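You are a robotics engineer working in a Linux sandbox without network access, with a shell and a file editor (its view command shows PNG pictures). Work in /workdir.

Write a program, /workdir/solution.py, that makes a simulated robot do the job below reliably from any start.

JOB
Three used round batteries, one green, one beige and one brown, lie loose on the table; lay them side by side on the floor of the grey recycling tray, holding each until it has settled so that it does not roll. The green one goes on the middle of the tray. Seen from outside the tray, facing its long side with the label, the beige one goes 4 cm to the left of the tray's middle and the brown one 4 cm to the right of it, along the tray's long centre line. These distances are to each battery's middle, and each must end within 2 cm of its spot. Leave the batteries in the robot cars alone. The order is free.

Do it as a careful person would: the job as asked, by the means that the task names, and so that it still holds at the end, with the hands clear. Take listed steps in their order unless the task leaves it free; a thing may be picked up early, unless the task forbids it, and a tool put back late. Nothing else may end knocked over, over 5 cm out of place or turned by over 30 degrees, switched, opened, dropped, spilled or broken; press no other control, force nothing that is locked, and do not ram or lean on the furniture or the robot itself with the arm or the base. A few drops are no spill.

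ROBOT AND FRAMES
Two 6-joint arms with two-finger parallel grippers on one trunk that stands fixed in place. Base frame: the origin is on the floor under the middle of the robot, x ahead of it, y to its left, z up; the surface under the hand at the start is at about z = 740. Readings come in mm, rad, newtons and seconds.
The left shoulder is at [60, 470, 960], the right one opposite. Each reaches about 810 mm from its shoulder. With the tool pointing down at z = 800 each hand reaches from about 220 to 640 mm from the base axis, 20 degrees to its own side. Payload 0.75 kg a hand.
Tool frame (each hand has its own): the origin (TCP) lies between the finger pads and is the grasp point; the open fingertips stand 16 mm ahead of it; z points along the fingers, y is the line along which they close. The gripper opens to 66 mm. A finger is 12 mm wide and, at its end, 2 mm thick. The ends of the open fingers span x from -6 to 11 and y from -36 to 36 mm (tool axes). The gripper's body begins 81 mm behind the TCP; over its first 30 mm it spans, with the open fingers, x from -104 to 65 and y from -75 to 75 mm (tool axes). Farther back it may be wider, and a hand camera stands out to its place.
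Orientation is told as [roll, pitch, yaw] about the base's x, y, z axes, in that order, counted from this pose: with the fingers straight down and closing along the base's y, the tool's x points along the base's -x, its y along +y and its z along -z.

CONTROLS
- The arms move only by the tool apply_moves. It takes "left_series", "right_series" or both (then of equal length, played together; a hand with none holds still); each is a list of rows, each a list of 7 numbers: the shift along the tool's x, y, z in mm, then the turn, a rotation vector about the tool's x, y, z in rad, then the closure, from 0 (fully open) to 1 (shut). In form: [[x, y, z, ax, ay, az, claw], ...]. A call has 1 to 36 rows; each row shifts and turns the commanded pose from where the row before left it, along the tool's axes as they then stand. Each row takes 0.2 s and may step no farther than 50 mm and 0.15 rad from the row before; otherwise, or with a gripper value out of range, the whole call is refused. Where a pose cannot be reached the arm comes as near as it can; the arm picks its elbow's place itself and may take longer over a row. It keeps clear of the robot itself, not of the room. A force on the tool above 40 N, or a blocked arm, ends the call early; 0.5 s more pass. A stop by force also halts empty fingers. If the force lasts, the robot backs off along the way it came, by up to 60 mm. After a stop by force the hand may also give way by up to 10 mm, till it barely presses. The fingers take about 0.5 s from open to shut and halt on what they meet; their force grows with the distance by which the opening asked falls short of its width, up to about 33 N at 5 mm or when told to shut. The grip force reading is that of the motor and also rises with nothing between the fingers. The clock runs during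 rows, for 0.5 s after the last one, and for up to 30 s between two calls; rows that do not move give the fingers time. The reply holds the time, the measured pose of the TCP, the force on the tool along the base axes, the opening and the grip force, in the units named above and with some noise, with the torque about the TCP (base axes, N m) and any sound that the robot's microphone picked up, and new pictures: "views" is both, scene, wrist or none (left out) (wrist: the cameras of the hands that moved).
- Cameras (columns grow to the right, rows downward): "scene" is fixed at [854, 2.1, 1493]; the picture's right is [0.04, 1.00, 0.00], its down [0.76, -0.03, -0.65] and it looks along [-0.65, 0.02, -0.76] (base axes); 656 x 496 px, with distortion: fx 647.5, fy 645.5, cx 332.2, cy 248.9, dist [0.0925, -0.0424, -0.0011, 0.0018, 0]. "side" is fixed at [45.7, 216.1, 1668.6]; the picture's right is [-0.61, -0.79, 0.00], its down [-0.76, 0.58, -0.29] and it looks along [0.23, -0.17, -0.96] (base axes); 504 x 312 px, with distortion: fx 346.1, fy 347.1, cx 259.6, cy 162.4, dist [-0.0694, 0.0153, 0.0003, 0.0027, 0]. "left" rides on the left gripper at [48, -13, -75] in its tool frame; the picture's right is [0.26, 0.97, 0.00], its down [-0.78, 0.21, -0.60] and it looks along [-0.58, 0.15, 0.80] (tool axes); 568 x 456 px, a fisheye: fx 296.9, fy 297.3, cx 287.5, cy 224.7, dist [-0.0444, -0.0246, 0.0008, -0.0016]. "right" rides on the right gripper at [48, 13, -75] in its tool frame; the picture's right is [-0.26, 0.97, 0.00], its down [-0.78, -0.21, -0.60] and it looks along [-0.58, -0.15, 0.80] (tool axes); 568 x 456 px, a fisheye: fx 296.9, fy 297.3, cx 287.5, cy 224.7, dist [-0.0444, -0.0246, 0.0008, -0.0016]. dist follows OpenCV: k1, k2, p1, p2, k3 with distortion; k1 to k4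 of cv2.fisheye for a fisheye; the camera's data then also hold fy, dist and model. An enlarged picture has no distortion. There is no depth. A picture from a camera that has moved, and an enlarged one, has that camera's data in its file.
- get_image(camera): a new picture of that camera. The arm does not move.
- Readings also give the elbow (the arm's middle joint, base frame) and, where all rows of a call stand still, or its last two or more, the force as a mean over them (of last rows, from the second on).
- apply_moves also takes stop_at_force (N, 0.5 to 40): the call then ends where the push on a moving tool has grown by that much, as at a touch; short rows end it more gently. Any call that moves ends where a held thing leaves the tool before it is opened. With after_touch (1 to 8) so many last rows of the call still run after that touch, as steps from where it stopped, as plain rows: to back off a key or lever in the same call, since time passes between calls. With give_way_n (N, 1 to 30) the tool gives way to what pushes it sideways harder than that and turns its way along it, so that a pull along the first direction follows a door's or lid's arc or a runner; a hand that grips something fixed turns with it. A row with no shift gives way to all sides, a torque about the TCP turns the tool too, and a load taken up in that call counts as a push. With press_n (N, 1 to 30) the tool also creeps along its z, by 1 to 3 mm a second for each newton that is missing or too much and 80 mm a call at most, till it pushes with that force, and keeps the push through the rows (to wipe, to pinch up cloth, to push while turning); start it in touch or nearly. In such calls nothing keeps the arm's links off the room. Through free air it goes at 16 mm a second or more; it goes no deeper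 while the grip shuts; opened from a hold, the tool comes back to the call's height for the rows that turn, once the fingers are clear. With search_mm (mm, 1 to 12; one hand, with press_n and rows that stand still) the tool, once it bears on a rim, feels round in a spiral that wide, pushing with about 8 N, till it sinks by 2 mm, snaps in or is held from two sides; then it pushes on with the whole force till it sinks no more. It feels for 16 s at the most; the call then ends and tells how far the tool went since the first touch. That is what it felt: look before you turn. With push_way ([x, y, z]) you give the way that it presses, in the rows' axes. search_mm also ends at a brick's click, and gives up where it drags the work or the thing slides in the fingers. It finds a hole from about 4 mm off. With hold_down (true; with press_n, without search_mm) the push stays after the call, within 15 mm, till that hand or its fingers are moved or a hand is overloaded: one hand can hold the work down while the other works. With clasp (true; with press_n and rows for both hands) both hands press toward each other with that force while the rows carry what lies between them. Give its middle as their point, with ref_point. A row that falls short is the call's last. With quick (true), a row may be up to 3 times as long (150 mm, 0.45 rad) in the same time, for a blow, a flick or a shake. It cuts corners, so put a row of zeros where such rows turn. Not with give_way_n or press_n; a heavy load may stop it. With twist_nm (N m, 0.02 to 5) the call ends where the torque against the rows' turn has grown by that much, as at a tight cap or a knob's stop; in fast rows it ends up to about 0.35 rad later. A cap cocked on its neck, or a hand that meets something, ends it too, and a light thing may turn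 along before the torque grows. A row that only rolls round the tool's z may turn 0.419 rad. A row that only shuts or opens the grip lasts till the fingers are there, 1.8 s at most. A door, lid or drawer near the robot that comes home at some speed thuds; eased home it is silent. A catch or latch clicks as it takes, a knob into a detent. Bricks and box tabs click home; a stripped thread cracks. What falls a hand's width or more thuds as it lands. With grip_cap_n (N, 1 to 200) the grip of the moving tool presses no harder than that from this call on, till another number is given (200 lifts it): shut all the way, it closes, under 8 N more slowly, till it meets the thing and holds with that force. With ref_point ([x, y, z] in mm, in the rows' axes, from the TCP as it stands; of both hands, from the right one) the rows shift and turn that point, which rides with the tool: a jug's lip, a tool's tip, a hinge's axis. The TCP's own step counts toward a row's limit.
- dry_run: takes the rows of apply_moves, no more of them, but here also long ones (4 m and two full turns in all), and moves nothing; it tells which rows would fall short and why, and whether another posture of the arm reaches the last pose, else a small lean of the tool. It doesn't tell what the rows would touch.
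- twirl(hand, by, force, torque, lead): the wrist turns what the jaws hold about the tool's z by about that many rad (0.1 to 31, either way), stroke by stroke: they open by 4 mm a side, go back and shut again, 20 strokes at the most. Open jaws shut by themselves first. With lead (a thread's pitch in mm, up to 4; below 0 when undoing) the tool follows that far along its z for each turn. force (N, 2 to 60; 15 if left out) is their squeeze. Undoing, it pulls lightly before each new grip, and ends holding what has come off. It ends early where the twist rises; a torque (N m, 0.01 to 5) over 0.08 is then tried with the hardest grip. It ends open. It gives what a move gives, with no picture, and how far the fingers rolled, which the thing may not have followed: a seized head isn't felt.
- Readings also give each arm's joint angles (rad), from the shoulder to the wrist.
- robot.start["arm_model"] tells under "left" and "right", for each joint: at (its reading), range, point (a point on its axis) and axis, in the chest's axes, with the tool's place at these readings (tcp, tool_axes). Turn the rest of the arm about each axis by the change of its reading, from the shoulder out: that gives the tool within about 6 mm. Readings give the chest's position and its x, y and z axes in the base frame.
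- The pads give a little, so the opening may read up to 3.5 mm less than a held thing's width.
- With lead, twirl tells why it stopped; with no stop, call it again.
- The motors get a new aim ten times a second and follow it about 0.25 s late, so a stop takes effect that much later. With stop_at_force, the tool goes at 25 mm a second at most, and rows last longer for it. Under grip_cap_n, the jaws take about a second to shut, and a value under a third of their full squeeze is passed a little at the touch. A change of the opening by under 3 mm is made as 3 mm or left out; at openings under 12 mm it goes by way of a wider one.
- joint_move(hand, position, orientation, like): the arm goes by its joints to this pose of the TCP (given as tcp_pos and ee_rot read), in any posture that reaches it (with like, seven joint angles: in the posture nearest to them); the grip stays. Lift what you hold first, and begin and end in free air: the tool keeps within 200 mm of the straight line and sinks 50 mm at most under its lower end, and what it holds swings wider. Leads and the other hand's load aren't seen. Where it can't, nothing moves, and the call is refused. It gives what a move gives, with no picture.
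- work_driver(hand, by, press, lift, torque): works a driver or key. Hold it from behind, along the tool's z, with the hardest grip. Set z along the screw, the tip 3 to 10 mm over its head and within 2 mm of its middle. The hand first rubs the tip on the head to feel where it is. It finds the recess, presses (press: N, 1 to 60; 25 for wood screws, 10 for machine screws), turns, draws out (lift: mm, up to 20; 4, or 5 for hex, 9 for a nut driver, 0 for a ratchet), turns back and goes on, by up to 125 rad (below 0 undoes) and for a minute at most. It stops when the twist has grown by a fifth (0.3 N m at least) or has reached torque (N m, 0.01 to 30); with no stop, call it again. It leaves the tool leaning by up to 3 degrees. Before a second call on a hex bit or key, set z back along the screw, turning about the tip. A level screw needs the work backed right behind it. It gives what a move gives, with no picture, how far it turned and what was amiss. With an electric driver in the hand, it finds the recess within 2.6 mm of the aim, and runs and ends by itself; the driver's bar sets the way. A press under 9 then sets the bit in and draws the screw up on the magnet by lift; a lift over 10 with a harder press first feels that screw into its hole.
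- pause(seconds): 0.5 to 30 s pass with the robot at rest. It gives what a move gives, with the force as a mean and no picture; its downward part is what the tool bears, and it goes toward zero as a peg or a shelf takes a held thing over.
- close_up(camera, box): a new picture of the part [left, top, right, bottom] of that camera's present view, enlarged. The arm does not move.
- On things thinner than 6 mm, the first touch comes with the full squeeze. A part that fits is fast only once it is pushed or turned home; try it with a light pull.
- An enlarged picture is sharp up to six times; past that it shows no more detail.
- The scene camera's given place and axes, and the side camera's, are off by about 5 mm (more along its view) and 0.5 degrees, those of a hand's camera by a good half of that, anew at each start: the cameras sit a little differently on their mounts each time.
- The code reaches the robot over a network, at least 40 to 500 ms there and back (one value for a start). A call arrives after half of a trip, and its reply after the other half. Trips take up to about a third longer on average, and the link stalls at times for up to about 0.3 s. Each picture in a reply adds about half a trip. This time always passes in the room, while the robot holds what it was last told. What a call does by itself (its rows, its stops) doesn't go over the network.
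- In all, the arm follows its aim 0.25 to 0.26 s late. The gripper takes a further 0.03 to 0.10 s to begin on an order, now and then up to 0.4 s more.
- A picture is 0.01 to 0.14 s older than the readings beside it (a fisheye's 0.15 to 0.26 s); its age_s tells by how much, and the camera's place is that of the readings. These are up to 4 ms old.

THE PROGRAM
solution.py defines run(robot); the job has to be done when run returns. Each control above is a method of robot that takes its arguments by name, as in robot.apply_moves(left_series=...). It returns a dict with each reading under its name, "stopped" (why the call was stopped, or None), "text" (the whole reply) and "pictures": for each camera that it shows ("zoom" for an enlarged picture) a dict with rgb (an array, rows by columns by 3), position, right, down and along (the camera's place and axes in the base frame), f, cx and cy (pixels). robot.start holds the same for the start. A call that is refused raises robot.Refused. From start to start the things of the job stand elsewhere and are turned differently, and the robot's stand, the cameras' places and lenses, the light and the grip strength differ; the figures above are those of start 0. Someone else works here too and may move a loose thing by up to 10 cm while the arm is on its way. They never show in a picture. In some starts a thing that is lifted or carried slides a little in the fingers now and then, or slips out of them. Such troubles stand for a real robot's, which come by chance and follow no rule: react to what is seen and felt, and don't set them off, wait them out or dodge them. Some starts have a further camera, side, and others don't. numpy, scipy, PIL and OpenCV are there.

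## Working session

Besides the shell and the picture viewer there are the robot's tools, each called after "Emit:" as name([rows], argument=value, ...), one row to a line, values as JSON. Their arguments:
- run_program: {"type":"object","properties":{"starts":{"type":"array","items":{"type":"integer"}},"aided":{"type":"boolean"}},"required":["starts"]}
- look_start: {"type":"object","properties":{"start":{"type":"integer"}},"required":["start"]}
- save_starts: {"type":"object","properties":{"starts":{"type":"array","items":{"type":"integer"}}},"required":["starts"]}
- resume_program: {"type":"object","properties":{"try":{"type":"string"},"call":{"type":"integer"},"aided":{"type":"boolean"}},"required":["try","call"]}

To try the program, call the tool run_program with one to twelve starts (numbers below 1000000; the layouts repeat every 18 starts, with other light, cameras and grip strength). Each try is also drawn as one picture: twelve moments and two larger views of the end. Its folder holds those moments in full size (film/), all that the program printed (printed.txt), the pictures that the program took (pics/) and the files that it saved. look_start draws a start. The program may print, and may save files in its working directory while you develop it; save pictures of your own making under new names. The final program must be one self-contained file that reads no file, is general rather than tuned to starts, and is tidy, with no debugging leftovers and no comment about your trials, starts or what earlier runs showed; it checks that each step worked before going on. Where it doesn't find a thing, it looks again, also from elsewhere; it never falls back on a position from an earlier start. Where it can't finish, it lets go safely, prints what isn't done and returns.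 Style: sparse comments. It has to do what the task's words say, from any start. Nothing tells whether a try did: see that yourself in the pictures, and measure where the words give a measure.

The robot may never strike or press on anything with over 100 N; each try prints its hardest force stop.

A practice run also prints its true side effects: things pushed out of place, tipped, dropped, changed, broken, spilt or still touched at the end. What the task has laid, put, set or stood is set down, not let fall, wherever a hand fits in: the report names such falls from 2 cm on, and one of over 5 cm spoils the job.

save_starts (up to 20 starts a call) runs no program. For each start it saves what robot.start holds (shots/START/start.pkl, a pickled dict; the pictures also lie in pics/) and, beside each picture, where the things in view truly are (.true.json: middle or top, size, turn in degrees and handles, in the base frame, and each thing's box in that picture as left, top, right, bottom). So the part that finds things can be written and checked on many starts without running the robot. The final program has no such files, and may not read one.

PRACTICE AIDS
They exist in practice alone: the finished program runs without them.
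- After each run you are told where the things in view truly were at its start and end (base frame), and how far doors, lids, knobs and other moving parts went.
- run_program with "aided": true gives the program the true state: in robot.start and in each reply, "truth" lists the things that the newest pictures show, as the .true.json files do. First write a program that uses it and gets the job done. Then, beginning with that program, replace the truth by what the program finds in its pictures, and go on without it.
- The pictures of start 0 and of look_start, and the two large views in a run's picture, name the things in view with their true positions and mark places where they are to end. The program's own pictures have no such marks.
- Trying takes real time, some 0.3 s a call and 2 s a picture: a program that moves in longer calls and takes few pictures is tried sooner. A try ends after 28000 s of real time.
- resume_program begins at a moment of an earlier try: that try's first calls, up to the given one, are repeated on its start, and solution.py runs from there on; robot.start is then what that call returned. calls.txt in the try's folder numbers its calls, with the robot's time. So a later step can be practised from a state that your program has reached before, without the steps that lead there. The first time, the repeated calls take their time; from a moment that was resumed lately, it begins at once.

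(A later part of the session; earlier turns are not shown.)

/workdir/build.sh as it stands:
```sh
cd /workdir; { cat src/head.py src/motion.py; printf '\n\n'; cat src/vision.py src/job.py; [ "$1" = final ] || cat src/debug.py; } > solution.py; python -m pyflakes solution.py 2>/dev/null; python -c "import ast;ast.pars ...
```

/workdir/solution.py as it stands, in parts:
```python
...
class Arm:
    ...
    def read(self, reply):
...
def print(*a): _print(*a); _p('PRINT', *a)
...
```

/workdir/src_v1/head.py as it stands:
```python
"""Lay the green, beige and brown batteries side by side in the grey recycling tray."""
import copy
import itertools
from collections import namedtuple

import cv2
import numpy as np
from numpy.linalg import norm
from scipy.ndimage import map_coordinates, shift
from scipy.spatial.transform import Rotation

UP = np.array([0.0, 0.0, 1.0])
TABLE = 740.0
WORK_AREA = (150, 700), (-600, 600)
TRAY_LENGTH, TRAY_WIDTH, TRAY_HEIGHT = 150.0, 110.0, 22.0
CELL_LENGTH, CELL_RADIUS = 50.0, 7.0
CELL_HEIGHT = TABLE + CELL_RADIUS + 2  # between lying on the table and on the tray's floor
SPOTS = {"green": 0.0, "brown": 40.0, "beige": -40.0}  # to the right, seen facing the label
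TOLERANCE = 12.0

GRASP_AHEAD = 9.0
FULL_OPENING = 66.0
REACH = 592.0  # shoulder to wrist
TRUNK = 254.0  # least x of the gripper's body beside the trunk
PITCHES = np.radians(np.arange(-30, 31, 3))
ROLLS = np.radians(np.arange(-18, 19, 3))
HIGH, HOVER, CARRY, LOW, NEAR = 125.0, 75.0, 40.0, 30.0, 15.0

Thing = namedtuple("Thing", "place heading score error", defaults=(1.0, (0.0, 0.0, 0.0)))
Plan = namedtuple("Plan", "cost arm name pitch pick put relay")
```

```bash
cd /workdir; cp -r src src_v6; sh build.sh final; wc -l solution.py; awk '{print length}' solution.py | sort -n | tail -1; grep -c '"""' solution.py; grep -n '#' solution.py; sed -n 36,52p solution.py; sed -n '/^# ----.* pictures/,/^class View/p;/def cells/,/def tray(/p' solution.py; python - <<'EOF'
import ast,re
s=open('/workdir/solution.py').read();t=ast.parse(s)
names=set()
for n in ast.walk(t):
    if isinstance(n,(ast.FunctionDef,ast.ClassDef)): names.add(n.name)
    elif isinstance(n,ast.Name) and isinstance(n.ctx,ast.Store): names.add(n.id)
    elif isinstance(n,ast.Attribute) and isinstance(n.ctx,ast.Store): names.add(n.attr)
    elif isinstance(n,ast.alias): names.add(n.asname or n.name)
    elif isinstance(n,ast.arg): names.add(n.arg)
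print('once:',[n for n in names if len(re.findall(r'\b'+n+r'\b',s))<2])
for f in ast.walk(t):
    if isinstance(f,ast.FunctionDef):
        st={n.id for n in ast.walk(f) if isinstance(n,ast.Name) and isinstance(n.ctx,ast.Store)}|{a.arg for a in f.args.args}
        ld={n.id for n in ast.walk(f) if isinstance(n,ast.Name) and isinstance(n.ctx,ast.Load)}
        if st-ld-{'_'}: print(f.name,st-ld-{'_'})
EOF
```

```text
1030 solution.py
120
50
19:CELL_HEIGHT = TABLE + CELL_RADIUS + 2  # between lying on the table and on the tray's floor
20:SPOTS = {"green": 0.0, "brown": 40.0, "beige": -40.0}  # to the right, seen facing the label
23:EASY = 6.0  # the cost above which other ways to move a battery are weighed
27:FRICTION = 4.5  # the least push that is read while a hand sinks through free air
28:REACH = 592.0  # shoulder to wrist
29:TRUNK = 181.0  # x of the beam that carries the arms
39:# By skew against the battery: cost, shift along and across it, and opening.
40:# A grip askew or by the ends only serves to fetch a battery from a tight place.
47:# ---------------------------------------------------------------- arms
296:# ---------------------------------------------------------------- pictures
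298:# Against the table: hue (degrees), hue tolerance, least and greatest saturation, least brightness, greatest redness.
304:# Cross-sections of a finger: tool z, least and greatest x, thickness.
438:            # A battery's patch may run into that of a bigger and more vivid thing of like hue.
443:                blob = hulls(patch)  # print leaves notches in a sleeve's colour
463:        # From aslant the far end's arc bulges out and the sleeve looks wider.
492:            # Shadows can hold a fit beside the true edges.
550:            # The tray may overhang the table's near edge.
557:                # Edges count for more than soft shadows.
610:# ---------------------------------------------------------------- the job
647:    # -------- looking
766:    # -------- planning
853:    # -------- handling
956:        # The fingers stay close on both sides till the battery has come to rest.
Plan = namedtuple("Plan", "cost arm name grip pitch pick put relay")
Grip = namedtuple("Grip", "cost skew shift opening")

# By skew against the battery: cost, shift along and across it, and opening.
# A grip askew or by the ends only serves to fetch a battery from a tight place.
GRIPS = {
    0.0: [(0, 0, 0, 34), (0.7, 0, 0, 27)] + [(2, along, across, 28) for along in (-12, 0, 12) for across in (-3, 3)],
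    np.pi / 2: [(6 + abs(across) / 8, 0, across, 63) for across in (0, -4, 4)],
    **{np.pi / 2 + skew: [(9, 0, across, 66) for across in (-2, 2)] for skew in (-0.25, 0.25)},
    **{skew: [(10, 0, 0, 34 + 22 * abs(skew))] for skew in (-0.9, -0.45, 0.45, 0.9)},
}
# ---------------------------------------------------------------- arms

def unit(angle):
    return np.array([np.cos(angle), np.sin(angle), 0.0])


# ---------------------------------------------------------------- pictures

# Against the table: hue (degrees), hue tolerance, least and greatest saturation, least brightness, greatest redness.
SLEEVES = {
    "green": (-145, 30, 0.2, 2.0, 0.09, np.inf),
    "brown": (-36, 19, 0.1, 0.62, 0.09, 0.89),
    "beige": (-86, 26, 0.065, 0.34, 0.45, np.inf),
}
# Cross-sections of a finger: tool z, least and greatest x, thickness.
FINGER = [(17, -6, 6, 3), (-35, -14, 17, 18), (-35, -14, 20, 26), (-68, -14, 26, 34)]


def agree(one, other, distance=45.0, angle=0.4):
    return norm((one.place - other.place)[:2]) < distance and abs(wrap(one.heading - other.heading, np.pi)) < angle


def offset(thing, places):
    """How far places lie from a thing's middle, along it and across it."""
    return ((places - thing.place) @ turn(UP * thing.heading))[..., :2]


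def beside(thing, distance):
    return [thing._replace(place=thing.place + distance * unit(thing.heading + way * np.pi / 2)) for way in range(4)]


def grid(x_range, y_range, z, pitch):
    x, y = np.meshgrid(np.arange(*x_range, pitch), np.arange(*y_range, pitch), indexing="ij")
    return np.dstack([x, y, np.full_like(x, z)]).astype(float)


def blur(image, sigma):
    return cv2.GaussianBlur(image.astype(np.float32), (0, 0), sigma)


def disc(radius):
    return cv2.getStructuringElement(cv2.MORPH_ELLIPSE, (2 * radius + 1,) * 2)


def hulls(mask):
    filled = np.zeros_like(mask)
    for outline in cv2.findContours(mask, cv2.RETR_EXTERNAL, cv2.CHAIN_APPROX_SIMPLE)[0]:
        cv2.fillConvexPoly(filled, cv2.convexHull(outline), 1)
    return filled


def thick(mask, radius):
    """A mask with its small gaps closed, where a disc of this radius fits in."""
    closed = cv2.morphologyEx(mask.astype(np.uint8), cv2.MORPH_CLOSE, disc(3))
    return cv2.morphologyEx(closed, cv2.MORPH_OPEN, disc(radius))


def patches(mask):
    """The patches of a mask that have about a battery's area, each as a window and the patch within it."""
    _, labels, boxes, _ = cv2.connectedComponentsWithStats(thick(mask, 1))
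    for label, (left, top, wide, high, area) in enumerate(boxes):
        if 200 < area < 2200 and min(top, left, len(mask) - top - high, len(mask.T) - left - wide) >= 15:
            box = np.s_[top - 15:top + high + 15, left - 15:left + wide + 15]
            yield box, (labels[box] == label).astype(np.uint8)


class View:
    def cells(self):
        """The matches for a loose battery of each colour."""
        points = grid(*WORK_AREA, CELL_HEIGHT, 1)
        light, red, blue, clear = self.tones(points, 1.2)
        saturation, hue, redness = np.hypot(red, blue), np.degrees(np.arctan2(blue, red)), light * np.exp(red)
        plain = (saturation < 0.1) & (light > 0.3)
        found = {name: [] for name in SLEEVES}
        for name, (own_hue, spread, least, most, darkest, reddest) in SLEEVES.items():
            mask = (abs(wrap(hue - own_hue, 360)) < spread) & (saturation > least) & (light > darkest) & clear
            # A battery's patch may run into that of a bigger and more vivid thing of like hue.
            bulk = cv2.dilate(hulls(thick(mask & (saturation > 0.65 * most), 6)), disc(3)) > 0
            for box, patch in itertools.chain(patches(mask), patches(mask & ~bulk)):
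                if np.median(saturation[box][patch > 0]) > most or np.median(redness[box][patch > 0]) > reddest:
                    continue
                blob = hulls(patch)  # print leaves notches in a sleeve's colour
                ring = (cv2.dilate(blob, disc(12)) > cv2.dilate(blob, disc(5))) & clear[box]
                edge = cv2.dilate(blob, disc(3)) > blob
                cell = self.measure_cell(points[box][blob > 0])
                alone = np.clip((plain[box][ring].sum() / max(ring.sum(), 1) - 0.2) / 0.6, 0, 1)
                score = cell.score * alone * clear[box][edge].mean() ** 2 * min(patch.sum() / blob.sum() / 0.7, 1) ** 2
                if self.arm is not None:
                    score *= np.clip((320 - norm((cell.place - self.pivot)[:2])) / 120, 0, 1)
                    cell = cell._replace(clutter=self.clutter(cell))
                if score > 0.3:
                    found[name].append(cell._replace(score=score))
        return found

    def measure_cell(self, points):
        place = points.mean(axis=0)
        spread, ways = np.linalg.eigh(np.cov(points[:, :2].T))
        width, length = np.sqrt(12 * spread)
        heading = np.arctan2(ways[1, 1], ways[0, 1])
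        sight = self.origin - place
        along, across = sight[:2] @ turn(UP * heading)[:2, :2] / sight[2]
        # From aslant the far end's arc bulges out and the sleeve looks wider.
        bulge = 0.8 * CELL_RADIUS * along
        place = place + bulge / 2 * unit(heading)
        misfit = np.log([length / (CELL_LENGTH + abs(bulge)), width / (2 * CELL_RADIUS * np.hypot(1, across))])
        slack = 1 + 0.2 * self.grain(place) + 0.003 * norm(sight[:2]) * (self.arm is not None)
        doubt = np.diag([0.13, 0.23]) ** 2 * slack ** 2 + (12 / sight[2]) ** 2
        filled = min(len(points) / (0.92 * width * length), 1)
        return Thing(place, heading, np.exp(-0.5 * misfit @ np.linalg.solve(doubt, misfit)) * filled ** 3)

    def clutter(self, cell):
        """Points on coloured or dark things round a battery, short of the table's near edge."""
        points = cell.place + grid((-120, 61), (-60, 61), 0, 1.5)
        light, red, blue, clear = self.tones(points)
        coloured = np.hypot(red, blue) > 0.16
        on_table = np.maximum.accumulate(clear & ~coloured & (light > 0.62), axis=0)
        taken = clear & on_table & (coloured | (light < 0.25)) & (abs(offset(cell, points)) > [33, 13]).any(axis=2)
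        return points[cv2.morphologyEx(taken.astype(np.uint8), cv2.MORPH_OPEN, disc(1)) > 0]

    def tray(self, guess=None, anywhere=True):
once: []
```

```bash
cd /workdir; printf '\n\n' >> src/head.py; sh build.sh final; sed -n 44,53p solution.py; tail -22 solution.py; grep -n -i "debug\|pickle\|open(\|truth\|start [0-9]" solution.py; md5sum solution.py
```

```text
    **{np.pi / 2 + skew: [(9, 0, across, 66) for across in (-2, 2)] for skew in (-0.25, 0.25)},
    **{skew: [(10, 0, 0, 34 + 22 * abs(skew))] for skew in (-0.9, -0.45, 0.45, 0.9)},
}


# ---------------------------------------------------------------- arms

def unit(angle):
    return np.array([np.cos(angle), np.sin(angle), 0.0])

        for name in out_of_reach:
            self.forget(name)
        return bool(out_of_reach)


def run(robot):
    job = Job(robot)
    job.take_in([View(robot.start["pictures"][camera]) for camera in job.cameras], NAMES)
    for _ in range(30):
        try:
            if not job.advance():
                break
        except (Setback, robot.Refused) as setback:
            print(f"Setback: {setback}")
    for _ in range(2):
        try:
            job.clear_hands()
            break
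        except (Setback, robot.Refused) as setback:
            print(f"Setback: {setback}")
    for name in SPOTS:
        print(f"The {name} battery lies on its spot." if name in job.laid else f"Not done: the {name} battery.")
8b8541b97897ec84164f6aec41ad32c6  solution.py
```

Emit:
run_program(starts=[300,301,302,303,304,305,306,307,308,309,310,311])

```text
start 300: the program ran to its end; ended at 243 s after 168 calls; force stops 0; side effects: none; picture: runs/031_start300/film.png
truly, at the start (base frame, mm): rechargeable battery middle [363.0, -131.0, 747.0], turned -90.0 degrees; grey recycling tray floor top [326.0, 72.0, 742.0], turned -6.0 degrees; alkaline battery middle [411.0, 192.0, 747.0], turned -90.0 degrees; alkaline battery middle [361.0, -213.0, 747.0], turned -90.0 degrees; grey recycling tray middle [326.0, 72.0, 751.0], turned -6.0 degrees; pliers middle [469.0, 80.0, 748.0], turned -98.0 degrees; marker pen middle [472.0, 260.0, 749.0], turned -70.0 degrees; empty tape core middle [477.0, -155.0, 749.0], turned -90.0 degrees; tester plunger middle [517.0, -223.0, 759.0], slid to -0.0 (shut 0.0, open 8.0); battery tester middle [517.0, -265.0, 753.0], turned -90.0 degrees; insulating tape middle [532.0, -90.0, 749.0], turned -90.0 degrees; cross screwdriver middle [467.0, 430.0, 755.0], turned -78.0 degrees; blue battery tray middle [555.0, -450.0, 751.0], turned -90.0 degrees; test wheel middle [705.0, -376.0, 790.0], turned to -0.0 degrees (shut 0.0, open 360.0); motor test rig middle [725.0, -350.0, 770.0], turned -90.0 degrees; distance sensor middle [793.0, 151.0, 792.0], turned -92.0 degrees
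truly, at the end (base frame, mm): rechargeable battery middle [323.0, 82.0, 751.0], turned -96.0 degrees; grey recycling tray floor top [327.0, 72.0, 742.0], turned -6.0 degrees; alkaline battery middle [285.0, 80.0, 751.0], turned -97.0 degrees; alkaline battery middle [361.0, 76.0, 751.0], turned -97.0 degrees; cross screwdriver middle [467.0, 430.0, 755.0], turned -78.0 degrees; sponge middle [435.0, -640.0, 756.0]; blue battery tray middle [555.0, -450.0, 751.0], turned -90.0 degrees; marker pen middle [472.0, 260.0, 749.0], turned -70.0 degrees; battery tester middle [517.0, -265.0, 753.0], turned -90.0 degrees; kitchen scale tare button middle [324.0, 685.0, 759.0], slid to -0.0 (shut 0.0, open 2.0); tester plunger middle [517.0, -223.0, 759.0], slid to -0.0 (shut 0.0, open 8.0); empty tape core middle [477.0, -155.0, 749.0], turned -90.0 degrees; kitchen scale middle [410.0, 740.0, 749.0], turned -90.0 degrees; sprung charger contact middle [549.0, -687.0, 760.0], slid to -0.0 (shut 0.0, open 3.0); charger lid middle [574.0, -705.0, 772.0], turned to -0.0 degrees (shut 0.0, open 105.0); test wheel middle [705.0, -376.0, 790.0], turned to -0.0 degrees (shut 0.0, open 360.0)
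truly, parts that move: tester plunger slides from 0 (shut) to 8 (open) mm: -0 at the start, -0 to -0 on the way, -0 at the end; test wheel turns from 0 (shut) to 360 (open) degrees: -0 at the start, -0 to -0 on the way, -0 at the end; kitchen scale tare button slides from 0 (shut) to 2 (open) mm: -0 at the start, -0 to -0 on the way, -0 at the end; charger lid turns from 0 (shut) to 105 (open) degrees: -0 at the start, -0 to -0 on the way, -0 at the end; drive wheel turns from 0 (shut) to 360 (open) degrees: -0 at the start, -0 to -0 on the way, -0 at the end; sprung charger contact slides from 0 (shut) to 3 (open) mm: -0 at the start, -0 to -0 on the way, -0 at the end
The green battery lies on its spot.
The brown battery lies on its spot.
The beige battery lies on its spot.

start 301: the program ran to its end; ended at 352 s after 177 calls; force stops 0; side effects: none; picture: runs/031_start301/film.png
truly, at the start (base frame, mm): rechargeable battery middle [435.0, -147.0, 747.0], turned -90.0 degrees; grey recycling tray floor top [385.0, 73.0, 742.0], turned 129.0 degrees; alkaline battery middle [342.0, 268.0, 747.0], turned -90.0 degrees; alkaline battery middle [511.0, -20.0, 747.0], turned -90.0 degrees; grey recycling tray middle [385.0, 73.0, 751.0], turned 129.0 degrees; pliers middle [579.0, 130.0, 748.0], turned -98.0 degrees; marker pen middle [582.0, 310.0, 749.0], turned -70.0 degrees; empty tape core middle [587.0, -105.0, 749.0], turned -90.0 degrees; cross screwdriver middle [577.0, 480.0, 755.0], turned -77.0 degrees; insulating tape middle [642.0, -40.0, 749.0], turned -90.0 degrees; tester plunger middle [627.0, -173.0, 759.0], slid to -0.0 (shut 0.0, open 8.0); distance sensor middle [793.0, 201.0, 792.0], turned -92.0 degrees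; battery tester middle [627.0, -215.0, 753.0], turned -90.0 degrees; computer power plug middle [751.0, 363.0, 744.0], turned -54.0 degrees; jumper wire middle [829.0, 173.0, 827.0]; wireless module middle [822.0, 196.0, 792.0], turned -92.0 degrees
truly, at the end (base frame, mm): rechargeable battery middle [382.0, 72.0, 751.0], turned -141.0 degrees; grey recycling tray floor top [386.0, 73.0, 742.0], turned 129.0 degrees; alkaline battery middle [408.0, 41.0, 751.0], turned 39.0 degrees; alkaline battery middle [356.0, 102.0, 751.0], turned -141.0 degrees; sponge middle [435.0, -590.0, 756.0]; blue battery tray middle [555.0, -400.0, 751.0], turned -90.0 degrees; cross screwdriver middle [577.0, 480.0, 755.0], turned -77.0 degrees; marker pen middle [582.0, 310.0, 749.0], turned -70.0 degrees; sprung charger contact middle [549.0, -637.0, 760.0], slid to -0.0 (shut 0.0, open 3.0); kitchen scale tare button middle [324.0, 735.0, 759.0], slid to -0.0 (shut 0.0, open 2.0); charger lid middle [574.0, -655.0, 772.0], turned to -0.0 degrees (shut 0.0, open 105.0); battery charger middle [570.0, -655.0, 754.0], turned -90.0 degrees; iron cord middle [683.0, -525.0, 748.0]; grey recycling tray middle [386.0, 73.0, 751.0], turned 129.0 degrees; battery tester middle [627.0, -215.0, 753.0], turned -90.0 degrees; test wheel middle [705.0, -326.0, 790.0], turned to -0.0 degrees (shut 0.0, open 360.0)
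truly, parts that move: tester plunger slides from 0 (shut) to 8 (open) mm: -0 at the start, -0 to -0 on the way, -0 at the end; kitchen scale tare button slides from 0 (shut) to 2 (open) mm: -0 at the start, -0 to -0 on the way, -0 at the end; charger lid turns from 0 (shut) to 105 (open) degrees: -0 at the start, -0 to -0 on the way, -0 at the end; test wheel turns from 0 (shut) to 360 (open) degrees: -0 at the start, -0 to -0 on the way, -0 at the end; drive wheel turns from 0 (shut) to 360 (open) degrees: -0 at the start, -0 to -0 on the way, -0 at the end; sprung charger contact slides from 0 (shut) to 3 (open) mm: -0 at the start, -0 to -0 on the way, -0 at the end
The green battery lies on its spot.
The brown battery lies on its spot.
The beige battery lies on its spot.

start 302: the program ran to its end; ended at 335 s after 210 calls; force stops 0; side effects: none; picture: runs/031_start302/film.png
truly, at the start (base frame, mm): rechargeable battery middle [304.0, -241.0, 747.0], turned -90.0 degrees; grey recycling tray floor top [318.0, -59.0, 742.0], turned 127.0 degrees; alkaline battery middle [412.0, 126.0, 747.0], turned -90.0 degrees; alkaline battery middle [376.0, -328.0, 747.0], turned -90.0 degrees; tester plunger middle [525.0, -323.0, 759.0], slid to -0.0 (shut 0.0, open 8.0); battery tester middle [525.0, -365.0, 753.0], turned -90.0 degrees; empty tape core middle [485.0, -255.0, 749.0], turned -90.0 degrees; grey recycling tray middle [318.0, -59.0, 751.0], turned 127.0 degrees; test wheel middle [655.0, -426.0, 790.0], turned to -0.0 degrees (shut 0.0, open 360.0); insulating tape middle [540.0, -190.0, 749.0], turned -90.0 degrees; pliers middle [477.0, -20.0, 748.0], turned -98.0 degrees; blue battery tray middle [505.0, -500.0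, 751.0], turned -90.0 degrees; marker pen middle [480.0, 160.0, 749.0], turned -70.0 degrees; motor test rig middle [675.0, -400.0, 770.0], turned -90.0 degrees; drive wheel middle [731.0, -189.0, 773.0], turned to -0.0 degrees (shut 0.0, open 360.0); jumper wire middle [788.0, -175.0, 869.0]
truly, at the end (base frame, mm): rechargeable battery middle [321.0, -61.0, 751.0], turned -142.0 degrees; grey recycling tray floor top [319.0, -58.0, 742.0], turned 128.0 degrees; alkaline battery middle [345.0, -86.0, 751.0], turned -142.0 degrees; alkaline battery middle [297.0, -27.0, 751.0], turned -142.0 degrees; cross screwdriver middle [475.0, 330.0, 755.0], turned -78.0 degrees; blue battery tray middle [505.0, -500.0, 751.0], turned -90.0 degrees; battery tester middle [525.0, -365.0, 753.0], turned -90.0 degrees; tester plunger middle [525.0, -323.0, 759.0], slid to -0.0 (shut 0.0, open 8.0); empty tape core middle [485.0, -255.0, 749.0], turned -90.0 degrees; sponge middle [385.0, -690.0, 756.0]; kitchen scale middle [360.0, 690.0, 749.0], turned -90.0 degrees; test wheel middle [655.0, -426.0, 790.0], turned to -0.0 degrees (shut 0.0, open 360.0); marker pen middle [480.0, 160.0, 749.0], turned -70.0 degrees; insulating tape middle [540.0, -190.0, 749.0], turned -90.0 degrees; motor test rig middle [675.0, -400.0, 770.0], turned -90.0 degrees; sprung charger contact middle [499.0, -737.0, 760.0], slid to -0.0 (shut 0.0, open 3.0)
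truly, parts that move: tester plunger slides from 0 (shut) to 8 (open) mm: -0 at the start, -0 to -0 on the way, -0 at the end; test wheel turns from 0 (shut) to 360 (open) degrees: -0 at the start, -0 to -0 on the way, -0 at the end; drive wheel turns from 0 (shut) to 360 (open) degrees: -0 at the start, -0 to -0 on the way, -0 at the end; kitchen scale tare button slides from 0 (shut) to 2 (open) mm: -0 at the start, -0 to -0 on the way, -0 at the end; sprung charger contact slides from 0 (shut) to 3 (open) mm: -0 at the start, -0 to -0 on the way, -0 at the end
The green battery lies on its spot.
The brown battery lies on its spot.
The beige battery lies on its spot.

start 303: the program ran to its end; ended at 296 s after 191 calls; force stops 0; side effects: none; picture: runs/031_start303/film.png
truly, at the start (base frame, mm): rechargeable battery middle [343.0, -57.0, 747.0], turned -90.0 degrees; grey recycling tray floor top [308.0, 139.0, 742.0], turned -163.0 degrees; alkaline battery middle [361.0, 387.0, 747.0], turned -90.0 degrees; alkaline battery middle [386.0, -36.0, 747.0], turned -90.0 degrees; grey recycling tray middle [308.0, 139.0, 751.0], turned -163.0 degrees; empty tape core middle [484.0, -105.0, 749.0], turned -90.0 degrees; marker pen middle [479.0, 310.0, 749.0], turned -70.0 degrees; insulating tape middle [539.0, -40.0, 749.0], turned -90.0 degrees; pliers middle [476.0, 130.0, 748.0], turned -98.0 degrees; tester plunger middle [524.0, -173.0, 759.0], slid to -0.0 (shut 0.0, open 8.0); battery tester middle [524.0, -215.0, 753.0], turned -90.0 degrees; cross screwdriver middle [474.0, 480.0, 755.0], turned -78.0 degrees
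truly, at the end (base frame, mm): rechargeable battery middle [300.0, 138.0, 751.0], turned -75.0 degrees; grey recycling tray floor top [309.0, 138.0, 742.0], turned -163.0 degrees; alkaline battery middle [342.0, 148.0, 751.0], turned -74.0 degrees; alkaline battery middle [269.0, 129.0, 751.0], turned -76.0 degrees; cross screwdriver middle [474.0, 480.0, 755.0], turned -78.0 degrees; sponge middle [435.0, -590.0, 756.0]; marker pen middle [479.0, 310.0, 749.0], turned -70.0 degrees; blue battery tray middle [555.0, -400.0, 751.0], turned -90.0 degrees; battery tester middle [524.0, -215.0, 753.0], turned -90.0 degrees; grey recycling tray middle [309.0, 138.0, 751.0], turned -163.0 degrees; sprung charger contact middle [549.0, -637.0, 760.0], slid to -0.0 (shut 0.0, open 3.0); kitchen scale tare button middle [324.0, 735.0, 759.0], slid to -0.0 (shut 0.0, open 2.0); tester plunger middle [524.0, -173.0, 759.0], slid to -0.0 (shut 0.0, open 8.0); pliers middle [476.0, 130.0, 748.0], turned -98.0 degrees; charger lid middle [574.0, -655.0, 772.0], turned to -0.0 degrees (shut 0.0, open 105.0); battery charger middle [570.0, -655.0, 754.0], turned -90.0 degrees
truly, parts that move: tester plunger slides from 0 (shut) to 8 (open) mm: -0 at the start, -0 to -0 on the way, -0 at the end; kitchen scale tare button slides from 0 (shut) to 2 (open) mm: -0 at the start, -0 to -0 on the way, -0 at the end; charger lid turns from 0 (shut) to 105 (open) degrees: -0 at the start, -0 to -0 on the way, -0 at the end; drive wheel turns from 0 (shut) to 360 (open) degrees: -0 at the start, -0 to -0 on the way, -0 at the end; sprung charger contact slides from 0 (shut) to 3 (open) mm: -0 at the start, -0 to -0 on the way, -0 at the end
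The green battery lies on its spot.
The brown battery lies on its spot.
The beige battery lies on its spot.

start 304: the program ran to its end; ended at 246 s after 161 calls; force stops 0; side effects: none; picture: runs/031_start304/film.png
truly, at the start (base frame, mm): rechargeable battery middle [365.0, -78.0, 747.0], turned -90.0 degrees; grey recycling tray floor top [388.0, 107.0, 742.0], turned -166.0 degrees; alkaline battery middle [288.0, 444.0, 747.0], turned -90.0 degrees; alkaline battery middle [405.0, -38.0, 747.0], turned -90.0 degrees; marker pen middle [530.0, 378.0, 749.0], turned -70.0 degrees; pliers middle [527.0, 198.0, 748.0], turned -98.0 degrees; grey recycling tray middle [388.0, 107.0, 751.0], turned -166.0 degrees; empty tape core middle [535.0, -37.0, 749.0], turned -90.0 degrees; cross screwdriver middle [525.0, 548.0, 755.0], turned -78.0 degrees; tester plunger middle [575.0, -105.0, 759.0], slid to -0.0 (shut 0.0, open 8.0); insulating tape middle [590.0, 28.0, 749.0], turned -90.0 degrees; computer power plug middle [751.0, 362.0, 744.0], turned -54.0 degrees; battery tester middle [575.0, -147.0, 753.0], turned -90.0 degrees; distance sensor middle [793.0, 201.0, 792.0], turned -92.0 degrees; jumper wire middle [821.0, 376.0, 810.0]; jumper wire middle [802.0, 423.0, 781.0]
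truly, at the end (base frame, mm): rechargeable battery middle [392.0, 102.0, 751.0], turned -76.0 degrees; grey recycling tray floor top [388.0, 106.0, 742.0], turned -166.0 degrees; alkaline battery middle [429.0, 113.0, 751.0], turned -76.0 degrees; alkaline battery middle [356.0, 94.0, 751.0], turned -77.0 degrees; sponge middle [435.0, -590.0, 756.0]; marker pen middle [530.0, 378.0, 749.0], turned -70.0 degrees; cross screwdriver middle [525.0, 548.0, 755.0], turned -78.0 degrees; blue battery tray middle [555.0, -400.0, 751.0], turned -90.0 degrees; pliers middle [527.0, 198.0, 748.0], turned -98.0 degrees; sprung charger contact middle [549.0, -637.0, 760.0], slid to -0.0 (shut 0.0, open 3.0); kitchen scale tare button middle [324.0, 735.0, 759.0], slid to -0.0 (shut 0.0, open 2.0); charger lid middle [574.0, -655.0, 772.0], turned to -0.0 degrees (shut 0.0, open 105.0); grey recycling tray middle [388.0, 106.0, 751.0], turned -166.0 degrees; battery charger middle [570.0, -655.0, 754.0], turned -90.0 degrees; kitchen scale middle [410.0, 790.0, 749.0], turned -90.0 degrees; iron cord middle [683.0, -525.0, 748.0]
truly, parts that move: tester plunger slides from 0 (shut) to 8 (open) mm: -0 at the start, -0 to -0 on the way, -0 at the end; kitchen scale tare button slides from 0 (shut) to 2 (open) mm: -0 at the start, -0 to -0 on the way, -0 at the end; charger lid turns from 0 (shut) to 105 (open) degrees: -0 at the start, -0 to -0 on the way, -0 at the end; test wheel turns from 0 (shut) to 360 (open) degrees: -0 at the start, -0 to -0 on the way, -0 at the end; drive wheel turns from 0 (shut) to 360 (open) degrees: -0 at the start, -0 to -0 on the way, -0 at the end; sprung charger contact slides from 0 (shut) to 3 (open) mm: -0 at the start, -0 to -0 on the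 way, -0 at the end
The green battery lies on its spot.
The brown battery lies on its spot.
The beige battery lies on its spot.

start 305: the program ran to its end; ended at 268 s after 161 calls; force stops 0; side effects: none; picture: runs/031_start305/film.png
truly, at the start (base frame, mm): rechargeable battery middle [270.0, -219.0, 747.0], turned -90.0 degrees; grey recycling tray floor top [337.0, 1.0, 742.0], turned 40.0 degrees; alkaline battery middle [265.0, 287.0, 747.0], turned -90.0 degrees; alkaline battery middle [484.0, -156.0, 747.0], turned -90.0 degrees; empty tape core middle [485.0, -250.0, 749.0], turned -90.0 degrees; insulating tape middle [540.0, -185.0, 749.0], turned -90.0 degrees; tester plunger middle [525.0, -318.0, 759.0], slid to -0.0 (shut 0.0, open 8.0); pliers middle [477.0, -15.0, 748.0], turned -98.0 degrees; grey recycling tray middle [337.0, 1.0, 751.0], turned 40.0 degrees; marker pen middle [480.0, 165.0, 749.0], turned -70.0 degrees; battery tester middle [525.0, -360.0, 753.0], turned -90.0 degrees; cross screwdriver middle [475.0, 335.0, 755.0], turned -78.0 degrees; drive wheel middle [731.0, -189.0, 773.0], turned to -0.0 degrees (shut 0.0, open 360.0); jumper wire middle [750.0, -150.0, 809.0]; jumper wire middle [752.0, -154.0, 803.0]; jumper wire middle [771.0, -175.0, 861.0]
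truly, at the end (base frame, mm): rechargeable battery middle [335.0, 2.0, 751.0], turned -49.0 degrees; grey recycling tray floor top [338.0, 2.0, 742.0], turned 40.0 degrees; alkaline battery middle [307.0, -22.0, 751.0], turned -49.0 degrees; alkaline battery middle [366.0, 28.0, 751.0], turned -49.0 degrees; cross screwdriver middle [475.0, 335.0, 755.0], turned -78.0 degrees; blue battery tray middle [505.0, -500.0, 751.0], turned -90.0 degrees; battery tester middle [525.0, -360.0, 753.0], turned -90.0 degrees; tester plunger middle [525.0, -318.0, 759.0], slid to -0.0 (shut 0.0, open 8.0); empty tape core middle [485.0, -250.0, 749.0], turned -90.0 degrees; sponge middle [385.0, -690.0, 756.0]; kitchen scale middle [360.0, 690.0, 749.0], turned -90.0 degrees; test wheel middle [655.0, -426.0, 790.0], turned to -0.0 degrees (shut 0.0, open 360.0); marker pen middle [480.0, 165.0, 749.0], turned -70.0 degrees; insulating tape middle [540.0, -185.0, 749.0], turned -90.0 degrees; motor test rig middle [675.0, -400.0, 770.0], turned -90.0 degrees; sprung charger contact middle [499.0, -737.0, 760.0], slid to -0.0 (shut 0.0, open 3.0)
truly, parts that move: tester plunger slides from 0 (shut) to 8 (open) mm: -0 at the start, -0 to -0 on the way, -0 at the end; drive wheel turns from 0 (shut) to 360 (open) degrees: -0 at the start, -0 to -0 on the way, -0 at the end; kitchen scale tare button slides from 0 (shut) to 2 (open) mm: -0 at the start, -0 to -0 on the way, -0 at the end; test wheel turns from 0 (shut) to 360 (open) degrees: -0 at the start, -0 to -0 on the way, -0 at the end; sprung charger contact slides from 0 (shut) to 3 (open) mm: -0 at the start, -0 to -0 on the way, -0 at the end
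The green battery lies on its spot.
The brown battery lies on its spot.
The beige battery lies on its spot.

start 306: the program ran to its end; ended at 344 s after 223 calls; force stops 0; side effects: none; picture: runs/031_start306/film.png
truly, at the start (base frame, mm): rechargeable battery middle [395.0, -143.0, 747.0], turned -90.0 degrees; grey recycling tray floor top [369.0, 47.0, 742.0], turned 64.0 degrees; alkaline battery middle [301.0, 274.0, 747.0], turned -90.0 degrees; alkaline battery middle [513.0, -189.0, 747.0], turned -90.0 degrees; grey recycling tray middle [369.0, 47.0, 751.0], turned 64.0 degrees; pliers middle [577.0, 137.0, 748.0], turned -98.0 degrees; marker pen middle [580.0, 317.0, 749.0], turned -70.0 degrees; empty tape core middle [585.0, -98.0, 749.0], turned -90.0 degrees; tester plunger middle [625.0, -166.0, 759.0], slid to -0.0 (shut 0.0, open 8.0); insulating tape middle [640.0, -33.0, 749.0], turned -90.0 degrees; battery tester middle [625.0, -208.0, 753.0], turned -90.0 degrees; cross screwdriver middle [575.0, 487.0, 755.0], turned -77.0 degrees
truly, at the end (base frame, mm): rechargeable battery middle [367.0, 45.0, 751.0], turned 155.0 degrees; grey recycling tray floor top [369.0, 45.0, 742.0], turned 64.0 degrees; alkaline battery middle [343.0, 4.0, 751.0], turned -24.0 degrees; alkaline battery middle [382.0, 79.0, 751.0], turned -26.0 degrees; cross screwdriver middle [575.0, 487.0, 755.0], turned -77.0 degrees; sponge middle [485.0, -640.0, 756.0]; marker pen middle [580.0, 317.0, 749.0], turned -70.0 degrees; blue battery tray middle [605.0, -450.0, 751.0], turned -90.0 degrees; kitchen scale middle [460.0, 740.0, 749.0], turned -90.0 degrees; sprung charger contact middle [599.0, -687.0, 760.0], slid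 to -0.0 (shut 0.0, open 3.0); pliers middle [577.0, 137.0, 748.0], turned -98.0 degrees; battery tester middle [625.0, -208.0, 753.0], turned -90.0 degrees; grey recycling tray middle [369.0, 45.0, 751.0], turned 64.0 degrees; tester plunger middle [625.0, -166.0, 759.0], slid to -0.0 (shut 0.0, open 8.0); charger lid middle [624.0, -705.0, 772.0], turned to -0.0 degrees (shut 0.0, open 105.0); battery charger middle [620.0, -705.0, 754.0], turned -90.0 degrees
truly, parts that move: tester plunger slides from 0 (shut) to 8 (open) mm: -0 at the start, -0 to -0 on the way, -0 at the end; kitchen scale tare button slides from 0 (shut) to 2 (open) mm: -0 at the start, -0 to -0 on the way, -0 at the end; charger lid turns from 0 (shut) to 105 (open) degrees: -0 at the start, -0 to -0 on the way, -0 at the end; test wheel turns from 0 (shut) to 360 (open) degrees: -0 at the start, -0 to -0 on the way, -0 at the end; drive wheel turns from 0 (shut) to 360 (open) degrees: -0 at the start, -0 to -0 on the way, -0 at the end; sprung charger contact slides from 0 (shut) to 3 (open) mm: -0 at the start, -0 to -0 on the way, -0 at the end
The green battery lies on its spot.
The brown battery lies on its spot.
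The beige battery lies on its spot.

start 307: the program ran to its end; ended at 295 s after 177 calls; force stops 0; side effects: none; picture: runs/031_start307/film.png
truly, at the start (base frame, mm): rechargeable battery middle [319.0, -101.0, 747.0], turned -90.0 degrees; grey recycling tray floor top [349.0, 39.0, 742.0], turned -172.0 degrees; alkaline battery middle [403.0, 361.0, 747.0], turned -90.0 degrees; alkaline battery middle [458.0, -60.0, 747.0], turned -90.0 degrees; empty tape core middle [535.0, -171.0, 749.0], turned -90.0 degrees; grey recycling tray middle [349.0, 39.0, 751.0], turned -172.0 degrees; insulating tape middle [590.0, -106.0, 749.0], turned -90.0 degrees; marker pen middle [530.0, 244.0, 749.0], turned -70.0 degrees; pliers middle [527.0, 64.0, 748.0], turned -98.0 degrees; tester plunger middle [575.0, -239.0, 759.0], slid to -0.0 (shut 0.0, open 8.0); battery tester middle [575.0, -281.0, 753.0], turned -90.0 degrees; cross screwdriver middle [525.0, 414.0, 755.0], turned -78.0 degrees; jumper wire middle [800.0, -150.0, 809.0]; drive wheel middle [781.0, -189.0, 773.0], turned to -0.0 degrees (shut 0.0, open 360.0); jumper wire middle [802.0, -154.0, 803.0]; jumper wire middle [821.0, -175.0, 861.0]
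truly, at the end (base frame, mm): rechargeable battery middle [345.0, 42.0, 751.0], turned -82.0 degrees; grey recycling tray floor top [349.0, 39.0, 742.0], turned -172.0 degrees; alkaline battery middle [390.0, 45.0, 751.0], turned -82.0 degrees; alkaline battery middle [309.0, 37.0, 751.0], turned -82.0 degrees; cross screwdriver middle [525.0, 414.0, 755.0], turned -78.0 degrees; kitchen scale tare button middle [324.0, 635.0, 759.0], slid to -0.0 (shut 0.0, open 2.0); blue battery tray middle [555.0, -500.0, 751.0], turned -90.0 degrees; kitchen scale middle [410.0, 690.0, 749.0], turned -90.0 degrees; sponge middle [435.0, -690.0, 756.0]; marker pen middle [530.0, 244.0, 749.0], turned -70.0 degrees; battery tester middle [575.0, -281.0, 753.0], turned -90.0 degrees; tester plunger middle [575.0, -239.0, 759.0], slid to -0.0 (shut 0.0, open 8.0); empty tape core middle [535.0, -171.0, 749.0], turned -90.0 degrees; test wheel middle [705.0, -426.0, 790.0], turned to -0.0 degrees (shut 0.0, open 360.0); sprung charger contact middle [549.0, -737.0, 760.0], slid to -0.0 (shut 0.0, open 3.0); motor test rig middle [725.0, -400.0, 770.0], turned -90.0 degrees
truly, parts that move: tester plunger slides from 0 (shut) to 8 (open) mm: -0 at the start, -0 to -0 on the way, -0 at the end; drive wheel turns from 0 (shut) to 360 (open) degrees: -0 at the start, -0 to -0 on the way, -0 at the end; kitchen scale tare button slides from 0 (shut) to 2 (open) mm: -0 at the start, -0 to -0 on the way, -0 at the end; test wheel turns from 0 (shut) to 360 (open) degrees: -0 at the start, -0 to -0 on the way, -0 at the end; charger lid turns from 0 (shut) to 105 (open) degrees: -0 at the start, -0 to -0 on the way, -0 at the end; sprung charger contact slides from 0 (shut) to 3 (open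) mm: -0 at the start, -0 to -0 on the way, -0 at the end
The green battery lies on its spot.
The brown battery lies on its spot.
The beige battery lies on its spot.

start 308: the program ran to its end; ended at 334 s after 183 calls; force stops 0; side effects: none; picture: runs/031_start308/film.png
truly, at the start (base frame, mm): rechargeable battery middle [290.0, -167.0, 747.0], turned -90.0 degrees; grey recycling tray floor top [290.0, 31.0, 742.0], turned -105.0 degrees; alkaline battery middle [339.0, 169.0, 747.0], turned -90.0 degrees; alkaline battery middle [343.0, -218.0, 747.0], turned -90.0 degrees; marker pen middle [426.0, 210.0, 749.0], turned -70.0 degrees; pliers middle [423.0, 30.0, 748.0], turned -98.0 degrees; grey recycling tray middle [290.0, 31.0, 751.0], turned -105.0 degrees; empty tape core middle [431.0, -205.0, 749.0], turned -90.0 degrees; cross screwdriver middle [421.0, 380.0, 755.0], turned -78.0 degrees; insulating tape middle [486.0, -140.0, 749.0], turned -90.0 degrees; tester plunger middle [471.0, -273.0, 759.0], slid to -0.0 (shut 0.0, open 8.0); battery tester middle [471.0, -315.0, 753.0], turned -90.0 degrees; computer power plug middle [751.0, 262.0, 744.0], turned -54.0 degrees
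truly, at the end (base frame, mm): rechargeable battery middle [293.0, 35.0, 751.0], turned 165.0 degrees; grey recycling tray floor top [290.0, 31.0, 742.0], turned -105.0 degrees; alkaline battery middle [298.0, 70.0, 751.0], turned -15.0 degrees; alkaline battery middle [281.0, -1.0, 751.0], turned 164.0 degrees; cross screwdriver middle [421.0, 380.0, 755.0], turned -78.0 degrees; battery tester middle [471.0, -315.0, 753.0], turned -90.0 degrees; tester plunger middle [471.0, -273.0, 759.0], slid to -0.0 (shut 0.0, open 8.0); kitchen scale tare button middle [324.0, 635.0, 759.0], slid to -0.0 (shut 0.0, open 2.0); blue battery tray middle [555.0, -500.0, 751.0], turned -90.0 degrees; empty tape core middle [431.0, -205.0, 749.0], turned -90.0 degrees; marker pen middle [427.0, 210.0, 749.0], turned -71.0 degrees; sponge middle [435.0, -690.0, 756.0]; kitchen scale middle [410.0, 690.0, 749.0], turned -90.0 degrees; insulating tape middle [486.0, -140.0, 749.0], turned -90.0 degrees; test wheel middle [705.0, -426.0, 790.0], turned to -0.0 degrees (shut 0.0, open 360.0); sprung charger contact middle [549.0, -737.0, 760.0], slid to -0.0 (shut 0.0, open 3.0)
truly, parts that move: tester plunger slides from 0 (shut) to 8 (open) mm: -0 at the start, -0 to -0 on the way, -0 at the end; kitchen scale tare button slides from 0 (shut) to 2 (open) mm: -0 at the start, -0 to -0 on the way, -0 at the end; test wheel turns from 0 (shut) to 360 (open) degrees: -0 at the start, -0 to -0 on the way, -0 at the end; sprung charger contact slides from 0 (shut) to 3 (open) mm: -0 at the start, -0 to -0 on the way, -0 at the end
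The green battery lies on its spot.
The brown battery lies on its spot.
The beige battery lies on its spot.

start 309: the program ran to its end; ended at 289 s after 181 calls; force stops 0; side effects: none; picture: runs/031_start309/film.png
truly, at the start (base frame, mm): rechargeable battery middle [360.0, -193.0, 747.0], turned -90.0 degrees; grey recycling tray floor top [352.0, -24.0, 742.0], turned 15.0 degrees; alkaline battery middle [390.0, 365.0, 747.0], turned -90.0 degrees; alkaline battery middle [516.0, -234.0, 747.0], turned -90.0 degrees; tester plunger middle [614.0, -223.0, 759.0], slid to -0.0 (shut 0.0, open 8.0); battery tester middle [614.0, -265.0, 753.0], turned -90.0 degrees; grey recycling tray middle [352.0, -24.0, 751.0], turned 15.0 degrees; empty tape core middle [574.0, -155.0, 749.0], turned -90.0 degrees; blue battery tray middle [555.0, -450.0, 751.0], turned -90.0 degrees; pliers middle [566.0, 80.0, 748.0], turned -98.0 degrees; test wheel middle [705.0, -376.0, 790.0], turned to -0.0 degrees (shut 0.0, open 360.0); insulating tape middle [629.0, -90.0, 749.0], turned -90.0 degrees; motor test rig middle [725.0, -350.0, 770.0], turned -90.0 degrees; marker pen middle [569.0, 260.0, 749.0], turned -70.0 degrees; drive wheel middle [781.0, -139.0, 773.0], turned to -0.0 degrees (shut 0.0, open 360.0); practice board middle [710.0, -490.0, 744.0], turned -82.0 degrees
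truly, at the end (base frame, mm): rechargeable battery middle [353.0, -24.0, 751.0], turned -75.0 degrees; grey recycling tray floor top [352.0, -24.0, 742.0], turned 15.0 degrees; alkaline battery middle [308.0, -32.0, 751.0], turned -75.0 degrees; alkaline battery middle [390.0, -12.0, 751.0], turned -75.0 degrees; cross screwdriver middle [564.0, 430.0, 755.0], turned -77.0 degrees; blue battery tray middle [555.0, -450.0, 751.0], turned -90.0 degrees; sponge middle [435.0, -640.0, 756.0]; marker pen middle [569.0, 260.0, 749.0], turned -70.0 degrees; kitchen scale middle [410.0, 740.0, 749.0], turned -90.0 degrees; battery tester middle [614.0, -265.0, 753.0], turned -90.0 degrees; sprung charger contact middle [549.0, -687.0, 760.0], slid to -0.0 (shut 0.0, open 3.0); tester plunger middle [614.0, -223.0, 759.0], slid to -0.0 (shut 0.0, open 8.0); charger lid middle [574.0, -705.0, 772.0], turned to -0.0 degrees (shut 0.0, open 105.0); test wheel middle [705.0, -376.0, 790.0], turned to -0.0 degrees (shut 0.0, open 360.0); empty tape core middle [574.0, -155.0, 749.0], turned -90.0 degrees; battery charger middle [570.0, -705.0, 754.0], turned -90.0 degrees
truly, parts that move: tester plunger slides from 0 (shut) to 8 (open) mm: -0 at the start, -0 to -0 on the way, -0 at the end; test wheel turns from 0 (shut) to 360 (open) degrees: -0 at the start, -0 to -0 on the way, -0 at the end; drive wheel turns from 0 (shut) to 360 (open) degrees: -0 at the start, -0 to -0 on the way, -0 at the end; kitchen scale tare button slides from 0 (shut) to 2 (open) mm: -0 at the start, -0 to -0 on the way, -0 at the end; charger lid turns from 0 (shut) to 105 (open) degrees: -0 at the start, -0 to -0 on the way, -0 at the end; sprung charger contact slides from 0 (shut) to 3 (open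) mm: -0 at the start, -0 to -0 on the way, -0 at the end
The green battery lies on its spot.
The brown battery lies on its spot.
The beige battery lies on its spot.

start 310: the program ran to its end; ended at 496 s after 262 calls; force stops 0; side effects: none; picture: runs/031_start310/film.png
truly, at the start (base frame, mm): rechargeable battery middle [439.0, -153.0, 747.0], turned -90.0 degrees; grey recycling tray floor top [387.0, 110.0, 742.0], turned -176.0 degrees; alkaline battery middle [319.0, 232.0, 747.0], turned -90.0 degrees; alkaline battery middle [488.0, -184.0, 747.0], turned -90.0 degrees; grey recycling tray middle [387.0, 110.0, 751.0], turned -176.0 degrees; pliers middle [577.0, 90.0, 748.0], turned -98.0 degrees; marker pen middle [580.0, 270.0, 749.0], turned -70.0 degrees; cross screwdriver middle [575.0, 440.0, 755.0], turned -78.0 degrees; empty tape core middle [585.0, -145.0, 749.0], turned -90.0 degrees; insulating tape middle [640.0, -80.0, 749.0], turned -90.0 degrees
truly, at the end (base frame, mm): rechargeable battery middle [393.0, 110.0, 751.0], turned -86.0 degrees; grey recycling tray floor top [388.0, 109.0, 742.0], turned -176.0 degrees; alkaline battery middle [430.0, 112.0, 751.0], turned -85.0 degrees; alkaline battery middle [351.0, 109.0, 751.0], turned -87.0 degrees; kitchen scale tare button middle [374.0, 635.0, 759.0], slid to -0.0 (shut 0.0, open 2.0); cross screwdriver middle [575.0, 440.0, 755.0], turned -78.0 degrees; blue battery tray middle [605.0, -500.0, 751.0], turned -90.0 degrees; kitchen scale middle [460.0, 690.0, 749.0], turned -90.0 degrees; marker pen middle [580.0, 270.0, 749.0], turned -70.0 degrees; sponge middle [485.0, -690.0, 756.0]; grey recycling tray middle [388.0, 109.0, 751.0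], turned -176.0 degrees; battery tester middle [625.0, -255.0, 753.0], turned -90.0 degrees; tester plunger middle [625.0, -213.0, 759.0], slid to -0.0 (shut 0.0, open 8.0); empty tape core middle [585.0, -145.0, 749.0], turned -90.0 degrees; sprung charger contact middle [599.0, -737.0, 760.0], slid to -0.0 (shut 0.0, open 3.0); pliers middle [577.0, 90.0, 748.0], turned -98.0 degrees
truly, parts that move: kitchen scale tare button slides from 0 (shut) to 2 (open) mm: -0 at the start, -0 to -0 on the way, -0 at the end; tester plunger slides from 0 (shut) to 8 (open) mm: -0 at the start, -0 to -0 on the way, -0 at the end; test wheel turns from 0 (shut) to 360 (open) degrees: -0 at the start, -0 to -0 on the way, -0 at the end; drive wheel turns from 0 (shut) to 360 (open) degrees: -0 at the start, -0 to -0 on the way, -0 at the end; sprung charger contact slides from 0 (shut) to 3 (open) mm: -0 at the start, -0 to -0 on the way, -0 at the end
The green battery lies on its spot.
The brown battery lies on its spot.
The beige battery lies on its spot.

start 311: the program ran to its end; ended at 285 s after 189 calls; force stops 0; side effects: none; picture: runs/031_start311/film.png
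truly, at the start (base frame, mm): rechargeable battery middle [419.0, -114.0, 747.0], turned -90.0 degrees; grey recycling tray floor top [348.0, 19.0, 742.0], turned -9.0 degrees; alkaline battery middle [313.0, 357.0, 747.0], turned -90.0 degrees; alkaline battery middle [371.0, -202.0, 747.0], turned -90.0 degrees; empty tape core middle [489.0, -155.0, 749.0], turned -90.0 degrees; tester plunger middle [529.0, -223.0, 759.0], slid to -0.0 (shut 0.0, open 8.0); battery tester middle [529.0, -265.0, 753.0], turned -90.0 degrees; insulating tape middle [544.0, -90.0, 749.0], turned -90.0 degrees; grey recycling tray middle [348.0, 19.0, 751.0], turned -9.0 degrees; pliers middle [481.0, 80.0, 748.0], turned -98.0 degrees; marker pen middle [484.0, 260.0, 749.0], turned -70.0 degrees; blue battery tray middle [605.0, -450.0, 751.0], turned -90.0 degrees; cross screwdriver middle [479.0, 430.0, 755.0], turned -78.0 degrees
truly, at the end (base frame, mm): rechargeable battery middle [349.0, 14.0, 751.0], turned -98.0 degrees; grey recycling tray floor top [348.0, 19.0, 742.0], turned -9.0 degrees; alkaline battery middle [311.0, 29.0, 751.0], turned -99.0 degrees; alkaline battery middle [386.0, 8.0, 751.0], turned -98.0 degrees; cross screwdriver middle [479.0, 430.0, 755.0], turned -78.0 degrees; marker pen middle [484.0, 260.0, 749.0], turned -70.0 degrees; battery tester middle [529.0, -265.0, 753.0], turned -90.0 degrees; kitchen scale tare button middle [374.0, 685.0, 759.0], slid to -0.0 (shut 0.0, open 2.0); sponge middle [485.0, -640.0, 756.0]; tester plunger middle [529.0, -223.0, 759.0], slid to -0.0 (shut 0.0, open 8.0); blue battery tray middle [605.0, -450.0, 751.0], turned -90.0 degrees; empty tape core middle [489.0, -155.0, 749.0], turned -90.0 degrees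; kitchen scale middle [460.0, 740.0, 749.0], turned -90.0 degrees; sprung charger contact middle [599.0, -687.0, 760.0], slid to -0.0 (shut 0.0, open 3.0); pliers middle [481.0, 80.0, 748.0], turned -98.0 degrees; charger lid middle [624.0, -705.0, 772.0], turned to -0.0 degrees (shut 0.0, open 105.0)
truly, parts that move: tester plunger slides from 0 (shut) to 8 (open) mm: -0 at the start, -0 to -0 on the way, -0 at the end; kitchen scale tare button slides from 0 (shut) to 2 (open) mm: -0 at the start, -0 to -0 on the way, -0 at the end; charger lid turns from 0 (shut) to 105 (open) degrees: -0 at the start, -0 to -0 on the way, -0 at the end; drive wheel turns from 0 (shut) to 360 (open) degrees: -0 at the start, -0 to -0 on the way, -0 at the end; test wheel turns from 0 (shut) to 360 (open) degrees: -0 at the start, -0 to -0 on the way, -0 at the end; sprung charger contact slides from 0 (shut) to 3 (open) mm: -0 at the start, -0 to -0 on the way, -0 at the end
The green battery lies on its spot.
The brown battery lies on its spot.
The beige battery lies on its spot.
```

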